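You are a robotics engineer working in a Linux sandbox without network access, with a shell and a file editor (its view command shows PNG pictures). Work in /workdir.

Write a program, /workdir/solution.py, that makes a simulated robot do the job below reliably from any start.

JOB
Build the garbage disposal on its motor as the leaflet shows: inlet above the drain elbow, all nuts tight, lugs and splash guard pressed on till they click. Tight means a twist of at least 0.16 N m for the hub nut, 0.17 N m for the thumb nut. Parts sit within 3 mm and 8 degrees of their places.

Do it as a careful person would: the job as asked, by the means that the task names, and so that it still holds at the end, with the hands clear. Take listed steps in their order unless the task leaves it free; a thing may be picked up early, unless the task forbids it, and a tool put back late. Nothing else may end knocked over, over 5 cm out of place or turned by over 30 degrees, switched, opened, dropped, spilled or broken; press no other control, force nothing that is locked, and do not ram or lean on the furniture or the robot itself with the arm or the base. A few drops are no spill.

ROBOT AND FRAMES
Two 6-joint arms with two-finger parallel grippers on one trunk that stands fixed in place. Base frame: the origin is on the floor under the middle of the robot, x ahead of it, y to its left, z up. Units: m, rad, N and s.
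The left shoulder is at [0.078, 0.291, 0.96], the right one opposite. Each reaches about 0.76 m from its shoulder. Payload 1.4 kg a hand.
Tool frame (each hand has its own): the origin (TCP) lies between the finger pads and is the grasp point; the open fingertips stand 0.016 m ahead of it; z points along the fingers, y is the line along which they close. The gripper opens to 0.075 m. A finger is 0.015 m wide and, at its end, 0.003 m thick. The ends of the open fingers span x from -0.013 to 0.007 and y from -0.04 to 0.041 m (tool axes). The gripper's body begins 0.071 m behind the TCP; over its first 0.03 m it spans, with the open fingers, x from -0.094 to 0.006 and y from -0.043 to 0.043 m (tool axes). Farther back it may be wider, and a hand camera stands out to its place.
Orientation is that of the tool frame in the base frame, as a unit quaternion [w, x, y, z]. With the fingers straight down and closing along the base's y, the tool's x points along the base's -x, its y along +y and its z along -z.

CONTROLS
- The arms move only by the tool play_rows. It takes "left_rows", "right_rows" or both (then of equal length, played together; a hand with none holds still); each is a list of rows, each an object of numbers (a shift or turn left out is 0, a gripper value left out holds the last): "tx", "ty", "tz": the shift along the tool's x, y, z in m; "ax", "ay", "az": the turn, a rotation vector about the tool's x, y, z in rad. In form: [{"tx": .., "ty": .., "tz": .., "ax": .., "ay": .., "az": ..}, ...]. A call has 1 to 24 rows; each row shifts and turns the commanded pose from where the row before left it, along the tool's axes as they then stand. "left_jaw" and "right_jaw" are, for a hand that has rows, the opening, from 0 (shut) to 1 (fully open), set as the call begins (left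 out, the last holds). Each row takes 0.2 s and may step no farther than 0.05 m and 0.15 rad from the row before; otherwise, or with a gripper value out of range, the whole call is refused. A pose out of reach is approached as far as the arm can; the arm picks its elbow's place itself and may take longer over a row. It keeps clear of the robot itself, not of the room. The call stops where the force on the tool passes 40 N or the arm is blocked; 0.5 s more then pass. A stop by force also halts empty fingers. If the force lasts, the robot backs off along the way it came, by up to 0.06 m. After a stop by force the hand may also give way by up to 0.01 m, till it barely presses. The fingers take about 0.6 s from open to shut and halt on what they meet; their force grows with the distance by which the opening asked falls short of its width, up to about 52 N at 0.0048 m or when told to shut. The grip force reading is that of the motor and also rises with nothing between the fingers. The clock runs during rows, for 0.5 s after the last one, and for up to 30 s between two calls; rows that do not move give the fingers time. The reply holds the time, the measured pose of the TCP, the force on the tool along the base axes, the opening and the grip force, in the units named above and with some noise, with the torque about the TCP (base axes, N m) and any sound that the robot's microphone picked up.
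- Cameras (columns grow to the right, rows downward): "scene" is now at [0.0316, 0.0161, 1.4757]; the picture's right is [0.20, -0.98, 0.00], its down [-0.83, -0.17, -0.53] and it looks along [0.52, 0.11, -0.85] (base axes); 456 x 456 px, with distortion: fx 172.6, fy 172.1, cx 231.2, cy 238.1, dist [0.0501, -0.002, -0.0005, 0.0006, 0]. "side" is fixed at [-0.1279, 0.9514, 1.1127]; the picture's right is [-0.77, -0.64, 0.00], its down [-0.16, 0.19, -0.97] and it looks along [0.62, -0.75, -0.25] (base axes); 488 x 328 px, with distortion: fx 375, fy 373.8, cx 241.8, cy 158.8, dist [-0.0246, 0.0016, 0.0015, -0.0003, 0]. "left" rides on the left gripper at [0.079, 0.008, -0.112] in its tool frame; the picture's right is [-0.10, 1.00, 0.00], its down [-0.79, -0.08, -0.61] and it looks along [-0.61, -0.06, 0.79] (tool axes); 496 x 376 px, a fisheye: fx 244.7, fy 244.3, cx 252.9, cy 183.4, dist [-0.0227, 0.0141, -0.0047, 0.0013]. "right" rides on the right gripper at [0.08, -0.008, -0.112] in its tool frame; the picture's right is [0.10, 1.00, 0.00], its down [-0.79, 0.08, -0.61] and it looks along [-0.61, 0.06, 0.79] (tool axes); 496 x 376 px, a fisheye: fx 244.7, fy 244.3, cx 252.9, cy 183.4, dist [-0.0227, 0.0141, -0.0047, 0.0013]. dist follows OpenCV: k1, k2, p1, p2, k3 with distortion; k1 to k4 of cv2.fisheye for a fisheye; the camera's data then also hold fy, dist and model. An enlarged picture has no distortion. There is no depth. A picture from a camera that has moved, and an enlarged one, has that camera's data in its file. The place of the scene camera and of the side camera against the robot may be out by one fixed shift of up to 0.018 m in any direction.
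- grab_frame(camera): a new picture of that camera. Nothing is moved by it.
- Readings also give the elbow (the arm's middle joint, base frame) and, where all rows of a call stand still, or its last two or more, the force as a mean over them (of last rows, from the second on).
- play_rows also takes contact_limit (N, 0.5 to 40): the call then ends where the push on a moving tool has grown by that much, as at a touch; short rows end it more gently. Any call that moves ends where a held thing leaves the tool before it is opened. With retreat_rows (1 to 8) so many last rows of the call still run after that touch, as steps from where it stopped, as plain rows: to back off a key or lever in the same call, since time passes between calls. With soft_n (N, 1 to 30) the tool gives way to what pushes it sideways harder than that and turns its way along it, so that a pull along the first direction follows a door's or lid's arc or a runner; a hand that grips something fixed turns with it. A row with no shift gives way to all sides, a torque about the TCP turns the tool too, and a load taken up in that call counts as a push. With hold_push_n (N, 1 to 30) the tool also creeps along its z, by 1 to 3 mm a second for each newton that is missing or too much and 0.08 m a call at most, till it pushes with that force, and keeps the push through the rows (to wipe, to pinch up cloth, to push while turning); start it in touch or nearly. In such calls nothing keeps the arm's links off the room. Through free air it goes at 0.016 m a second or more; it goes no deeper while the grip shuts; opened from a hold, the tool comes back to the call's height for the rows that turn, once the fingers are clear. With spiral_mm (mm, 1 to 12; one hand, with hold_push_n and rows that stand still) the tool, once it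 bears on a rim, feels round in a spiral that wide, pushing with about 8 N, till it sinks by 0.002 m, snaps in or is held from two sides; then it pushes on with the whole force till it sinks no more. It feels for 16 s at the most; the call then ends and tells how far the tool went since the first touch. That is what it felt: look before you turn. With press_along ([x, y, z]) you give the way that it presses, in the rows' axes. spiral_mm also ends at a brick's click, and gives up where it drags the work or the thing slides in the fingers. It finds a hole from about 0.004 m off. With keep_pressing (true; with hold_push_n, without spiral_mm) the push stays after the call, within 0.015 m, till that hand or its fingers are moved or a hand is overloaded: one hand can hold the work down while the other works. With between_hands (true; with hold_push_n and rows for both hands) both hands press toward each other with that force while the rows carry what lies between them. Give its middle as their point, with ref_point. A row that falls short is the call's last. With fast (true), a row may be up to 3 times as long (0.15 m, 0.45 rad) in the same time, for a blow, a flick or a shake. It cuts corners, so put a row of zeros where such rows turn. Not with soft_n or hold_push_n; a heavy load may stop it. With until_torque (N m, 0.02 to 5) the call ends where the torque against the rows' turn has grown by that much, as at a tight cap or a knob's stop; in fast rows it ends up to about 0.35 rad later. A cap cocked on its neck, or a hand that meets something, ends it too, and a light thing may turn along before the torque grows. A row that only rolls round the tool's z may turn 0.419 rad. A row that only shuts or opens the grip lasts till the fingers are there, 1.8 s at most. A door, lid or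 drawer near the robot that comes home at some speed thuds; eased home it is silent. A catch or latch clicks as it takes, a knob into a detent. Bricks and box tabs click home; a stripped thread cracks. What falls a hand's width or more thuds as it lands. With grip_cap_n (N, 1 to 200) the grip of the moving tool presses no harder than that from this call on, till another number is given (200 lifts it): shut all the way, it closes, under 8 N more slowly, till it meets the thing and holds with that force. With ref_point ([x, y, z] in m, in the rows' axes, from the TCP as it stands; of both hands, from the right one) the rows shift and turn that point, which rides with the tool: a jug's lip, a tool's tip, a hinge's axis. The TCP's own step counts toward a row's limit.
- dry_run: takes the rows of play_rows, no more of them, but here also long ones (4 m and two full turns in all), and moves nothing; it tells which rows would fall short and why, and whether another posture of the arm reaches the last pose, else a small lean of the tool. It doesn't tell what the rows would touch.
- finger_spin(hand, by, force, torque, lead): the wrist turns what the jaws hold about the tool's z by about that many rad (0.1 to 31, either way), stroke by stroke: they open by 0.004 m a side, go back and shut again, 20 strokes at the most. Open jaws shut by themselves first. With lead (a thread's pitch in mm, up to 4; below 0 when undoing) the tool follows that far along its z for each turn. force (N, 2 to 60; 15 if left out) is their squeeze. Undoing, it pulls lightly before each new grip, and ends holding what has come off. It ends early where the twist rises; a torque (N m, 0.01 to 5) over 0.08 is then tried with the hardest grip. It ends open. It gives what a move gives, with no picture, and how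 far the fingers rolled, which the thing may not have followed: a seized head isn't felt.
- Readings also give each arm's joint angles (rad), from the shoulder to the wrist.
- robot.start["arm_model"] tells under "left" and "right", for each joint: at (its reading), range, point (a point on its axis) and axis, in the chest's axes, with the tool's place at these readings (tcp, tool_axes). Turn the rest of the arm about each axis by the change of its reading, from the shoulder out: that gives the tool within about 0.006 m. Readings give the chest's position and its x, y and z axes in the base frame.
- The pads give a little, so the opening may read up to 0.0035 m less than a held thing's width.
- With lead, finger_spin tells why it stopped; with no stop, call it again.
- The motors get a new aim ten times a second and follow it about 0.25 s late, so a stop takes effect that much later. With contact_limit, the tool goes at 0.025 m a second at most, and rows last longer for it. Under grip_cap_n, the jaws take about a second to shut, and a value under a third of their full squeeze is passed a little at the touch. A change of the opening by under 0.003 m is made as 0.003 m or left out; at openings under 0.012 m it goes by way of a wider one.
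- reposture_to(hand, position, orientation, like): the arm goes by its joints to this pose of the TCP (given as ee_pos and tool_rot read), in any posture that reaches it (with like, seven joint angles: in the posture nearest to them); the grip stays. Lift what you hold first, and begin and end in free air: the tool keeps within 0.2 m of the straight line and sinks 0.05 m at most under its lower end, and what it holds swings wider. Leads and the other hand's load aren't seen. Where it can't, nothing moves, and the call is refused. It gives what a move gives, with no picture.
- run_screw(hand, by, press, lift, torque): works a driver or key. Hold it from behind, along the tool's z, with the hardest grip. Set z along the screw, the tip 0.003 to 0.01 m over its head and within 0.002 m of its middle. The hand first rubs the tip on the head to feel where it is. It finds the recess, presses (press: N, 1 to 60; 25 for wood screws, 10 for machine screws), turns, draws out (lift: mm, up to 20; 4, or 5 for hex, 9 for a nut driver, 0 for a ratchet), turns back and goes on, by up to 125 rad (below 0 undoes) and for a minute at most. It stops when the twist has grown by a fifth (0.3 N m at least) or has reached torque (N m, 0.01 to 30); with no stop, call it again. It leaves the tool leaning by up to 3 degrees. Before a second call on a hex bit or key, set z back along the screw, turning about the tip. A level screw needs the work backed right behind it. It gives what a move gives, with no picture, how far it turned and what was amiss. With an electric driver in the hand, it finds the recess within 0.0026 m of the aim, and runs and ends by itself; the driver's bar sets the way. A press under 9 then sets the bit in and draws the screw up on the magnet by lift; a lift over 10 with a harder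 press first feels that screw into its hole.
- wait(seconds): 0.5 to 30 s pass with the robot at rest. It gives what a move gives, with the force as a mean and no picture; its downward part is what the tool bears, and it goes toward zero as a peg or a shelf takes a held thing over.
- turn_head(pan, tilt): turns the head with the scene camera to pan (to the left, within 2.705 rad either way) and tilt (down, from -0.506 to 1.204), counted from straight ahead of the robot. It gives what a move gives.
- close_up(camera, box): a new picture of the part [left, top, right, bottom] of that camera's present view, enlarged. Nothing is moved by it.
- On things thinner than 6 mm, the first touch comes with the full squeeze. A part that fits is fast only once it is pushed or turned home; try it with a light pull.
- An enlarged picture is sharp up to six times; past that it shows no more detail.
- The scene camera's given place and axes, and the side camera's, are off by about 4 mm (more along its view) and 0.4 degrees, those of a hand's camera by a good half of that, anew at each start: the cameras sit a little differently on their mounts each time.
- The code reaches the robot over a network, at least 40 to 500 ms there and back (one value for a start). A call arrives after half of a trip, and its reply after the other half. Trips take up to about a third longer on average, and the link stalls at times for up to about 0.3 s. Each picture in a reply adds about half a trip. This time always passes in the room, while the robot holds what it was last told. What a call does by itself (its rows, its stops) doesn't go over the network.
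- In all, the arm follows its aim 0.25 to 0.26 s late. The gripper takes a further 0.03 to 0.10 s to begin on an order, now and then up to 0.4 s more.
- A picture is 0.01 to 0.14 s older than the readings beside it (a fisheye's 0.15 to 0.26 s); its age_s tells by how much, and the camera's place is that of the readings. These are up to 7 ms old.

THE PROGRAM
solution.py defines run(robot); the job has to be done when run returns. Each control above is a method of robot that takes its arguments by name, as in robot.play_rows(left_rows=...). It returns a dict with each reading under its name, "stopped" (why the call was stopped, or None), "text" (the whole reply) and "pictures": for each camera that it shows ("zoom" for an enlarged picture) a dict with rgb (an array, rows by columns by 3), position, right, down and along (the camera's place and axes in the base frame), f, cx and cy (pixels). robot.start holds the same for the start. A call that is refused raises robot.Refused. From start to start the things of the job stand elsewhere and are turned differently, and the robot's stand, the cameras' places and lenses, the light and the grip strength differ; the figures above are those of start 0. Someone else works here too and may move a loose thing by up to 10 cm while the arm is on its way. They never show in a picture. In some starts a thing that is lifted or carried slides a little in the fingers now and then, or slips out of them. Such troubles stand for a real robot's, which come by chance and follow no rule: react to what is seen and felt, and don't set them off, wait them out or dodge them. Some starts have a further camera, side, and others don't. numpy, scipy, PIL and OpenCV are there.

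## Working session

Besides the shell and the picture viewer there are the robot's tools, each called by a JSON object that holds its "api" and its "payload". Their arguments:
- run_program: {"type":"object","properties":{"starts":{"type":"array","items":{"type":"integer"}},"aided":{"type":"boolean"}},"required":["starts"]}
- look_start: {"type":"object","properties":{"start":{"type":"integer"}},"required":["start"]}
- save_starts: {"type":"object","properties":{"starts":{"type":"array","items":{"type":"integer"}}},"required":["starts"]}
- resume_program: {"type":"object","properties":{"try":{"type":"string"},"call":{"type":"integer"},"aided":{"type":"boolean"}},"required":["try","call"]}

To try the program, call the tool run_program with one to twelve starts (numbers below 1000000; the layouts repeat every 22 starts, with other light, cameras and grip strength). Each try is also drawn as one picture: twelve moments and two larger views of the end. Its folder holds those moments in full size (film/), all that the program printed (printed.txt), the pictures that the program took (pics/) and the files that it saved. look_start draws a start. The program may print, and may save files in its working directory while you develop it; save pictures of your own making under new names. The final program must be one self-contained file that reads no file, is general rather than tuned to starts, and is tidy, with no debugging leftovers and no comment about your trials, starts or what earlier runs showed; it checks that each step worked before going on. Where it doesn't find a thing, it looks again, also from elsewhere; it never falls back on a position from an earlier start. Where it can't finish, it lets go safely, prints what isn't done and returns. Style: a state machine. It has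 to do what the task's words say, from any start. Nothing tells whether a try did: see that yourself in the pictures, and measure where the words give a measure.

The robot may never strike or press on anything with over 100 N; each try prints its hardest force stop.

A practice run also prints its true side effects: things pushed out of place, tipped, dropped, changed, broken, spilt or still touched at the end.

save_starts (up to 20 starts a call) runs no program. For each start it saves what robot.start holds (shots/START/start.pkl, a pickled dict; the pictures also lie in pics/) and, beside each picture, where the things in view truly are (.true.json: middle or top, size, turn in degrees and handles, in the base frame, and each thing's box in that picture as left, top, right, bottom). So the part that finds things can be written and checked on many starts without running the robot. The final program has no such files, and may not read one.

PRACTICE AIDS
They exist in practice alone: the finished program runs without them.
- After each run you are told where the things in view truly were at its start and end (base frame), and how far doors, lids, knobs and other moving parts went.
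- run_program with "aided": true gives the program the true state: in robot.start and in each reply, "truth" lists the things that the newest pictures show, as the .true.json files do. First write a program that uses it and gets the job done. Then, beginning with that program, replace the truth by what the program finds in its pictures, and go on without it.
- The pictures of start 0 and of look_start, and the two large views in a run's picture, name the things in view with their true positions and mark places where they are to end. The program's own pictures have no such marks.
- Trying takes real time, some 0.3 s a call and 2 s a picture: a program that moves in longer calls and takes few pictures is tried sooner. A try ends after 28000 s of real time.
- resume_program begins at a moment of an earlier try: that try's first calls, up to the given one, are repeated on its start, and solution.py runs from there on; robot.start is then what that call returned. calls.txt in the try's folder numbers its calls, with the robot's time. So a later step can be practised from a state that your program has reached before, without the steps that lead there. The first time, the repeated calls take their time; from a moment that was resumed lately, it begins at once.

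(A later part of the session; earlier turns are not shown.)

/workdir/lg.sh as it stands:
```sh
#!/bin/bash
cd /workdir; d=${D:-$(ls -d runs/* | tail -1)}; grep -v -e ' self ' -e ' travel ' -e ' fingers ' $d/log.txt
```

```bash
cd /workdir; for r in 024 025 026 027 028 029 030; do echo "### $r"; D=runs/${r}_start14 ./lg.sh | grep -v -e ' assembly ' -e ' left \[' -e ' miss ' -e ' truth ' -e CHECK -e 'over grasp' -e SAID | cut -c1-150 | tail -30; done
```

```text
### 024
234 387 shut [-4.8 -1.5 1.1 | -0.2 1.0 -0.0] q6 0.17 gap 22.1 [0.6, -0.9, 0.5] [0.07, -0.02, 0.09] 49 ([0.892, 0.905], 14.0, 0) -44 -106
236 388 tw 0 [-4.4 -1.4 1.0 | -0.2 0.8 0.9] q6 0.17 gap 22.1 [0.4, -0.5, 1.6] [0.05, -0.09, 0.18] 49.1 ([0.892, 0.905], 14.0, 0) -44 -106
238 390 tw 1 [-4.5 -1.6 1.0 | -0.2 0.8 1.7] q6 0.17 gap 22.1 [-2.2, -0.3, 0.2] [0.09, -0.02, 0.24] 49.1 ([0.892, 0.905], 14.0, 0) -44 -106
240 391 tw 2 [-4.5 -1.5 0.9 | -0.2 1.1 2.3] q6 0.16 gap 22.1 [-4.0, -1.2, 0.0] [0.3, -0.1, 0.23] 49.1 ([0.892, 0.905], 13.0, 0) -44 -106
242 393 tw 3 [-4.5 -1.5 1.0 | -0.3 1.2 2.4] q6 0.15 gap 22.1 [-3.1, -0.6, 0.0] [0.26, 0.02, 0.3] 49.3 ([0.892, 0.905], 12.0, 0) -45 -106
244 394 tw 4 [-4.5 -1.4 1.0 | -0.2 1.0 2.6] q6 0.14 gap 22.1 [-1.4, -0.4, 1.1] [0.19, 0.04, 0.33] 48.9 ([0.892, 0.905], 11.0, 0) -45 -106
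246 396 tw 5 [-4.5 -1.3 1.0 | -0.2 1.0 2.8] q6 0.12 gap 22.1 [0.2, 0.7, 1.0] [0.19, 0.02, 0.33] 48.8 ([0.892, 0.905], 11.0, 0) -45 -106
248 397 tw 6 [-4.4 -0.7 1.3 | -0.2 1.0 3.0] q6 0.08 gap 22.1 [1.7, 0.3, 2.1] [0.09, 0.08, 0.42] 48.4 ([0.892, 0.905], 8.0, 0) -46 -106
250 398 tw 7 [-4.5 -0.5 1.2 | -0.3 1.1 3.5] q6 0.04 gap 22.1 [-1.6, 1.0, 0.6] [0.14, -0.01, 0.43] 48.9 ([0.892, 0.905], 6.0, 0) -46 -106
252 400 tw 8 [-4.5 -0.4 1.2 | -0.3 0.9 4.2] q6 0.00 gap 22.1 [-1.0, -0.2, 1.5] [0.14, -0.11, 0.54] 48.4 ([0.892, 0.905], 3.0, 0) -47 -106
254 401 tw 9 [-5.0 -0.4 1.2 | -0.2 1.0 4.2] q6 -0.04 gap 22.4 [-0.1, 0.0, 1.4] [0.15, -0.1, 0.57] 49.3 ([0.892, 0.905], 2.0, 0) -47 -106
256 403 tw 10 [-5.3 -0.1 1.2 | -0.2 1.2 3.9] q6 -0.09 gap 22.4 [1.6, 0.9, 1.5] [0.06, 0.06, 0.48] 51.3 ([0.892, 0.905], 2.0, 0) -48 -106
258 404 tw 11 [-5.6 0.5 1.3 | -0.4 1.2 3.8] q6 -0.14 gap 22.8 [-1.4, -0.5, 0.2] [0.16, -0.05, 0.45] 51.7 ([0.892, 0.905], 1.0, 0) -48 -106
260 406 tw 12 [-5.9 0.6 1.3 | -0.1 1.2 3.3] q6 -0.20 gap 22.8 [1.6, 0.4, 2.7] [0.09, -0.07, 0.45] 53.3 ([0.892, 0.905], 0.0, 0) -48 -106
262 407 tw 13 [-6.5 1.3 1.1 | -0.0 1.3 3.2] q6 -0.24 gap 22.8 [1.2, 0.3, 2.2] [0.04, -0.09, 0.36] 53.3 ([0.892, 0.905], 0.0, 0) -49 -106
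263 409 STOPPED stopped in row 2 (left hand): the held thing left the tool; the commanded pose is now the measured one
264 409 tw 14 [-21.9 2.9 4.0 | 0.6 5.3 0.2] q6 -0.34 gap 0.0 [0.1, -0.1, 1.0] [0.0, 0.11, 0.02] 41.2 ([0.892, 0.905], 0.0, 0) -49 -106
266 411 tw 15 [-15.7 3.2 2.6 | 0.7 3.7 0.6] q6 -0.38 gap 0.0 [-0.3, -0.6, 2.4] [-0.06, 0.03, 0.01] 41.3 ([0.892, 0.905], 0.0, 0) -49 -106
268 412 tw 16 [-15.3 3.5 2.6 | 1.0 3.7 0.7] q6 -0.42 gap 0.0 [-2.2, 1.0, 2.6] [-0.06, 0.05, 0.05] 40.9 ([0.892, 0.905], 0.0, 0) -49 -106
270 414 tw 17 [-15.0 4.2 2.4 | 1.0 3.7 0.5] q6 -0.47 gap 0.0 [-4.5, 1.7, 0.4] [-0.06, 0.0, 0.01] 41.3 ([0.892, 0.905], 0.0, 0) -49 -106
272 415 tw 18 [-15.0 4.7 2.4 | 1.0 3.5 0.7] q6 -0.52 gap 0.0 [-1.1, 1.7, 2.4] [-0.03, 0.02, 0.04] 40.6 ([0.892, 0.905], 0.0, 0) -49 -106
274 416 tw 19 [-14.8 4.9 2.4 | 1.1 3.6 0.9] q6 -0.56 gap 0.0 [-0.9, 0.0, 2.6] [-0.05, -0.02, 0.05] 40.6 ([0.892, 0.905], 0.0, 0) -49 -106
276 418 tw 20 [-14.2 5.5 2.5 | 1.2 3.5 0.5] q6 -0.62 gap 0.0 [-0.4, 0.3, 2.6] [0.0, 0.04, 0.04] 41.2 ([0.892, 0.905], 0.0, 0) -49 -106
278 419 tw 21 [-14.0 6.1 2.5 | 1.4 3.2 0.7] q6 -0.66 gap 0.0 [7.5, -1.0, 3.5] [0.02, 0.11, 0.07] 40.7 ([0.892, 0.905], 0.0, 0) -49 -106
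280 421 tw 22 [-13.9 6.2 2.1 | 1.3 3.3 0.8] q6 -0.71 gap 0.0 [-2.4, 1.8, 1.6] [-0.03, -0.02, 0.1] 41.1 ([0.892, 0.905], 0.0, 0) -49 -106
282 422 tw 23 [-13.4 6.5 2.3 | 1.4 3.3 0.7] q6 -0.76 gap 0.0 [-1.5, 0.0, -0.7] [0.09, -0.1, 0.09] 40.5 ([0.892, 0.905], 0.0, 0) -49 -106
284 424 tw 24 [-13.2 6.7 2.2 | 1.5 3.0 0.7] q6 -0.81 gap 0.0 [-1.6, 2.6, 2.0] [-0.05, 0.09, 0.03] 41 ([0.892, 0.905], 0.0, 0) -49 -106
286 425 tw 25 [-13.1 6.8 2.0 | 1.7 2.7 0.9] q6 -0.85 gap 0.0 [-0.1, 1.7, 2.1] [-0.03, -0.01, 0.01] 40.9 ([0.892, 0.905], 0.0, 0) -49 -106
### 025
235 388 RESULT hub nut 0.735 [-0.3 0.2 -0.4 | 1.3 1.0 -20.5] [([0.388, 0.298, 0.898], [0.892, 0.905], 15.0, 0)]
235 388 plan grind ring left 10 1.41 [-177.6 247.8 278.5 | -37.7 0.5 -3.0]
238 392 sight grind ring 0.109 715 [0.4 14.6 7.5 | 1.1 0.4 1.0]
238 392 CRASH     b.pick(arm,thing,tr.grip,force)
    ~~~~~~^^^^^^^^^^^^^^^^^^^^^^^^^
  File "solution.py", line 1176, in pick
    seen = self.sight(arm, thing)
  File "solution.py", line 1152, in sight
    raise Setback('the %s is not where it was' % thing.name)
<run_path>.Setback: the grind ring is not where it was

### 026
235 388 RESULT hub nut 0.704 [-0.5 -0.0 0.2 | 1.5 1.2 -19.8] [([0.388, 0.298, 0.898], [0.892, 0.905], 15.0, 0)]
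235 388 plan grind ring left 10 1.41 [-177.6 247.8 278.5 | -37.7 0.5 -3.0]
238 392 sight grind ring 0.144 682 [3.3 23.0 2.7 | 0.8 0.3 0.9]
238 392 SETBACK the grind ring is not where it was
239 392 plan grind ring left 10 1.41 [-177.6 247.8 278.5 | -37.7 0.5 -3.0]
242 396 sight grind ring 0.808 732 [-0.5 0.8 0.5 | 0.3 0.1 0.3]
244 401 at grasp [-0.0 1.0 0.3 | -0.2 0.1 0.1]
245 403 gap 0.004 53.8 [-0.0 0.4 0.4 | -0.1 -0.2 0.2]
248 408 hold grind ring 0.849 692 [-1.2 0.2 -0.5 | -1.0 -0.1 1.2]
262 427   sink to -4 [1.4 -0.5 -0.5 | 0.0 -0.2 0.1] [-1.3, 0.1, 0.5]
266 430 RESULT grind ring 0.784 [1.1 -0.8 -0.2 | 0.1 -0.4 0.1] [([0.389, 0.297, 0.882], [0.866, 0.898], -152.0, 0)]
266 430 plan gasket left 10 2.84 [-201.3 249.5 288.5 | -38.4 0.8 -1.6]
269 436 sight gasket 0.772 754 [0.5 0.8 0.2 | 0.1 0.1 0.5]
271 441 at grasp [-0.6 0.8 2.1 | 0.3 0.1 -0.0]
272 444 gap 0.0089 29.5 [0.3 0.7 0.8 | 0.3 0.0 0.0]
275 450 hold gasket 0.722 696 [-4.1 -0.6 1.6 | 0.8 -0.0 3.3]
285 463   sink to 12 [0.2 -0.3 16.6 | 0.1 -0.1 -0.0] [-0.1, -0.6, 1.5]
289 466 RESULT gasket 0.753 [-0.7 -0.5 2.4 | 0.2 -0.4 1.4] [([0.389, 0.298, 0.884], [0.88, 0.889], -94.0, 0)]
289 466 plan hopper left 20 0.641 [-138.2 255.6 -15.3 | -24.5 17.1 52.9]
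292 470 sight hopper 0.676 454 [2.2 -1.2 -0.4 | -0.0 0.3 0.4]
294 475 at grasp [-0.9 0.5 -1.4 | -0.0 0.0 -0.0]
295 476 gap 0.0036 53.4 [-0.8 -0.1 1.2 | 0.0 0.0 0.0]
298 483 hold hopper 0.704 450 [-1.3 1.1 0.4 | -0.5 -0.1 1.6]
312 502   sink to -4 [1.2 0.6 -0.9 | -0.0 -0.5 0.0] [4.2, -1.9, 1.5]
316 505 RESULT hopper 0.698 [-0.1 0.7 -1.1 | -0.3 0.4 0.1] [([0.391, 0.309, 0.931], [0.889, 0.973], -106.0, 0)]
### 027
349 585 back [-1.3 -0.7 1.7 | 0.2 -0.7 0.0] q6 1.73 gap 36.3 [1.4, 1.1, 1.4] [-0.11, -0.06, -0.05] 0.1 
351 590 turn [-1.3 -1.4 0.6 | 0.2 -0.6 0.2] q6 -1.70 gap 23.8 [-9.0, -2.1, -0.3] [0.0, -0.17, 0.08] 16.4 ([0.898, 0.926], 171.0, 0)
352 594 back [-2.3 -1.6 1.1 | -0.1 -0.4 0.3] q6 1.73 gap 36.0 [2.8, 1.7, 1.9] [-0.05, -0.04, -0.08] 0.1 
353 599 turn [-1.5 0.4 0.4 | 0.4 -0.9 0.5] q6 -1.70 gap 24.1 [0.2, 0.7, 2.4] [-0.01, 0.05, 0.12] 15.6 
354 602 back [-2.8 -1.7 1.3 | -0.1 -0.2 -0.1] q6 1.73 gap 36.3 [1.0, 1.9, -0.7] [-0.1, -0.1, -0.12] 0 
356 607 turn [-1.0 -0.6 0.7 | 0.5 -0.6 0.3] q6 -1.69 gap 23.8 [3.7, 0.1, 1.6] [-0.07, 0.04, 0.16] 16 ([0.897, 0.925], 141.0, 0)
357 610 back [-2.8 -1.9 1.4 | -0.1 -0.5 -0.0] q6 1.73 gap 35.6 [-7.8, -0.5, -2.5] [-0.07, -0.06, -0.1] 0 
358 616 turn [-0.8 -0.6 0.8 | 0.4 -0.9 0.2] q6 -1.70 gap 24.1 [5.0, 1.5, 1.7] [-0.04, 0.02, -0.01] 15.6 
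359 619 back [-3.9 -1.3 1.4 | -0.2 -0.3 -0.2] q6 1.72 gap 36.0 [-5.1, 0.0, -2.2] [-0.03, -0.03, -0.06] 0.1 
361 624 turn [-1.8 -0.9 0.9 | 0.2 -0.7 0.2] q6 -1.70 gap 23.8 [-1.9, -1.2, -0.8] [0.01, 0.01, 0.1] 16 ([0.895, 0.923], 111.0, 0)
362 628 back [-3.0 -1.2 2.3 | -0.0 -0.3 0.0] q6 1.73 gap 35.6 [-2.0, -0.1, -0.5] [-0.01, -0.01, -0.06] 0.1 
363 633 turn [-1.7 -0.6 0.6 | 0.1 -0.8 0.7] q6 -1.69 gap 24.1 [-3.1, -0.8, 0.0] [0.03, -0.12, 0.13] 16.7 
364 636 back [-3.7 -2.5 1.9 | -0.0 -0.5 -0.2] q6 1.73 gap 36.0 [-10.9, -0.9, -3.4] [-0.06, -0.06, -0.1] 0.1 
366 642 turn [-1.0 -1.6 0.6 | -0.0 -0.7 1.1] q6 -1.68 gap 24.1 [4.9, 1.7, 1.0] [-0.07, 0.02, 0.25] 17.7 ([0.895, 0.923], -55.0, 0)
367 645 back [-3.7 -2.0 1.9 | -0.0 -0.5 -0.3] q6 1.72 gap 36.0 [2.2, 1.7, 0.4] [-0.06, 0.06, -0.07] 0.2 
368 652 turn [-2.2 0.3 0.6 | 0.1 -0.8 1.5] q6 -1.68 gap 24.1 [0.9, -0.6, -0.5] [0.09, 0.0, 0.29] 18.3 
369 655 back [-4.2 -1.3 1.7 | -0.0 -0.6 0.1] q6 1.73 gap 36.0 [4.6, 1.5, 1.3] [0.0, 0.09, -0.08] 0.1 
371 661 turn [-1.9 1.0 0.8 | 0.6 -1.1 1.3] q6 -1.68 gap 24.1 [-4.8, -0.6, 0.2] [0.07, -0.04, 0.22] 18.4 ([0.895, 0.923], -58.0, 0)
372 665 back [-4.7 -2.2 1.4 | -0.2 -0.2 -0.1] q6 1.73 gap 36.0 [-9.8, -0.3, -3.9] [-0.02, -0.11, -0.1] 0 
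373 672 STOPPED stopped in row 13 (left hand): the held thing left the tool; the commanded pose is now the measured one
374 672 turn [-5.2 16.2 3.5 | 4.6 -0.7 9.6] q6 -1.54 gap 1.7 [-0.2, 0.5, 0.3] [-0.03, 0.05, 0.06] 0 ([0.895, 0.923], -58.0, 0)
378 677 tw [-0.0 -3.2 0.6 | -0.9 -0.2 2.0] q6 -1.55 gap 23.4 [-1.5, -1.1, -0.1] [-0.01, -0.2, 0.26] 53.2 ([0.895, 0.923], -59.0, 0)
380 678 tw [-0.8 -2.9 0.5 | -1.1 -0.2 2.6] q6 -1.60 gap 23.4 [-3.0, -1.6, -0.2] [0.04, 0.14, 0.37] 52.9 ([0.895, 0.923], -62.0, 0)
382 680 tw [-0.7 -3.0 0.6 | -1.3 0.0 2.7] q6 -1.65 gap 23.4 [-2.7, -1.4, -0.3] [-0.02, -0.12, 0.4] 52.9 ([0.895, 0.923], -64.0, 0)
384 681 tw [-1.0 -3.4 0.5 | -1.2 0.0 3.2] q6 -1.69 gap 23.4 [-1.7, -1.2, 0.6] [0.04, 0.27, 0.42] 52.7 ([0.895, 0.923], -66.0, 0)
386 682 tw [-1.0 -3.5 0.5 | -1.2 0.2 3.5] q6 -1.74 gap 23.4 [-0.6, -0.3, -0.1] [-0.11, 0.15, 0.48] 53 ([0.895, 0.923], -69.0, 0)
388 684 tw [-1.6 -3.6 0.6 | -1.2 0.0 3.6] q6 -1.79 gap 23.4 [-0.8, -1.4, -0.7] [-0.03, 0.37, 0.53] 53 ([0.895, 0.923], -71.0, 0)
390 685 tw [-1.9 -3.8 0.3 | -1.3 0.5 4.2] q6 -1.84 gap 23.4 [-8.2, -2.3, 0.4] [-0.03, 0.09, 0.45] 53.2 ([0.895, 0.923], -74.0, 0)
392 687 tw [-1.9 -3.4 0.5 | -1.4 0.2 3.9] q6 -1.90 gap 23.4 [-1.3, -1.6, 0.0] [-0.07, 0.24, 0.46] 53 ([0.895, 0.923], -76.0, 0)
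395 690 RESULT thumb nut 0.655 [-1.2 1.3 -2.4 | -0.8 -0.7 4.9] [([0.318, 0.255, 0.754], [0.74, 0.768], -156.0, 0), ([0.579, 0.229, 0.754], [0.74, 0.76
### 028
395 690 plan mounting ring left 44 2.64 [-150.7 -323.6 702.8 | -63.1 -4.0 -2.4]
399 697 sight mounting ring 0.792 687 [0.5 0.6 3.4 | -0.2 -0.1 0.7]
401 702 at grasp [-1.2 2.7 -6.5 | 0.4 0.2 0.1]
402 703 gap 0.0066 53.5 [-0.1 0.4 -0.0 | 0.2 -0.0 -0.0]
405 709 hold mounting ring 0.797 681 [0.2 0.2 0.6 | 0.8 -0.1 0.4]
419 728   sink to -4 [0.4 -0.9 1.0 | -0.0 -0.2 0.0] [3.2, 0.4, 4.8]
423 731 RESULT mounting ring 0.815 [0.1 0.2 0.1 | -0.1 0.1 0.6] [([0.392, 0.298, 0.959], [0.951, 0.967], 105.0, 0)]
423 731 plan splash guard left 10 0.764 [-145.3 218.9 -61.2 | -16.6 0.1 -4.8]
426 735 sight splash guard 0.783 597 [1.1 -0.2 2.1 | -0.3 -0.3 -0.4]
428 741 at grasp [-0.9 2.3 -4.1 | 0.3 0.5 -0.1]
429 743 gap 0.0142 26.4 [-0.5 -0.0 -0.0 | 0.1 0.2 -0.1]
432 749 hold splash guard 0.767 555 [-2.4 -0.4 -0.5 | 0.1 0.0 1.7]
440 759   sink to -8 [0.4 0.2 -4.6 | 0.1 -0.1 0.0] [6.4, -0.8, 3.0]
442 761 press 0.018 [-0.6 0.5 -13.0 | 0.1 0.1 0.1] [3.75, -0.25, 3.99] 0.0142
444 764 press 0.028 [-0.1 -0.2 -13.9 | -0.0 -1.2 0.0] [3.3, -0.88, 8.96] 0.0142
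446 766 press 0.038 [0.2 -0.1 -14.5 | -0.1 -2.0 0.1] [3.44, -0.84, 15.15] 0.0142
448 768 press 0.048 [0.8 -0.4 -14.7 | -0.4 -3.2 0.1] [1.51, 0.02, 19.65] 0.0142
### 029
440 760   sink to -20 [-0.0 -0.2 -13.2 | 0.0 -0.7 0.1] [2.8, -0.8, 6.2]
441 762 press 0.048 [0.8 -0.7 -14.9 | -0.4 -3.3 0.1] [1.51, -0.05, 19.33] 0.0142
443 764 press 0.056 [1.5 -0.6 -15.2 | -0.5 -4.2 0.1] [-0.2, 0.41, 21.95] 0.0142
445 767 press 0.064 [1.3 -0.8 -16.2 | -0.4 -4.8 0.2] [-1.25, 0.35, 26.06] 0.0142
447 769 press 0.072 [1.1 -0.8 -21.1 | -0.6 -5.0 0.3] [-2.78, 1.13, 27.56] 0.0142
449 771 press 0.08 [1.6 -1.0 -24.8 | -0.5 -5.3 0.7] [-3.52, 0.69, 29.81] 0.0145
451 774 press 0.088 [2.1 -1.1 -26.5 | -0.5 -5.8 1.1] [-3.71, 0.54, 33.76] 0.0145
457 779 RESULT splash guard 0.81 [0.2 0.5 1.5 | -0.7 -0.8 -1.5] [([0.389, 0.297, 0.97], [0.96, 0.98], -19.0, 0)]
457 779 plan stopper left 20 0.0803 [-13.6 82.1 116.2 | -29.0 1.3 2.6]
460 783 sight stopper 0.847 743 [0.0 -0.4 1.6 | 0.0 -0.4 0.1]
462 788 at grasp [-1.0 1.4 -0.9 | -0.2 0.3 -0.1]
463 790 gap 0.0205 53.4 [0.1 0.1 0.0 | -0.0 -0.0 0.0]
466 795 hold stopper 0.672 661 [-0.1 -0.0 -0.1 | -0.1 -0.0 -0.0]
476 809   sink to -6 [0.8 -0.7 1.7 | 0.0 -0.8 -0.0] [0.2, 0.0, 4.0]
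480 813 RESULT stopper 0.758 [0.3 0.2 2.1 | -0.7 -1.0 -0.6] [([0.39, 0.297, 0.978], [0.963, 0.993], 134.0, 0)]
### 030
461 785 over [0.6 -1.0 5.7 | 0.0 -0.1 -0.1]
463 787 press 0.01 [0.4 -0.1 -0.3 | -0.0 -1.5 -0.1] [1.87, -0.18, 6.04] 0.0749 [([0.389, 0.297, 0.97], [0.96, 0.98], -19.0, 0)]
465 789 press 0.02 [0.5 -0.1 -0.8 | -0.0 -2.3 -0.1] [2.52, -0.29, 11.31] 0.0749 [([0.389, 0.297, 0.97], [0.96, 0.98], -19.0, 0)]
467 791 press 0.03 [0.5 -0.3 -1.4 | -0.1 -3.4 -0.1] [0.95, -0.47, 16.53] 0.0749 [([0.389, 0.297, 0.97], [0.959, 0.98], -19.0, 1)]
469 793 press 0.04 [0.5 -0.4 -2.0 | -0.1 -4.6 -0.1] [-2.04, -0.31, 19.05] 0.0749 [([0.389, 0.297, 0.969], [0.958, 0.981], -19.0, 1)]
470 795 HEARD snap
471 795 press 0.048 [-0.4 -0.5 -2.8 | 0.1 -5.1 0.0] [-3.6, -0.69, 22.88] 0.0749 [([0.389, 0.297, 0.969], [0.959, 0.979], -19.0, 0)]
474 798 [([0.389, 0.297, 0.969], [0.959, 0.979], -19.0, 0)]
```

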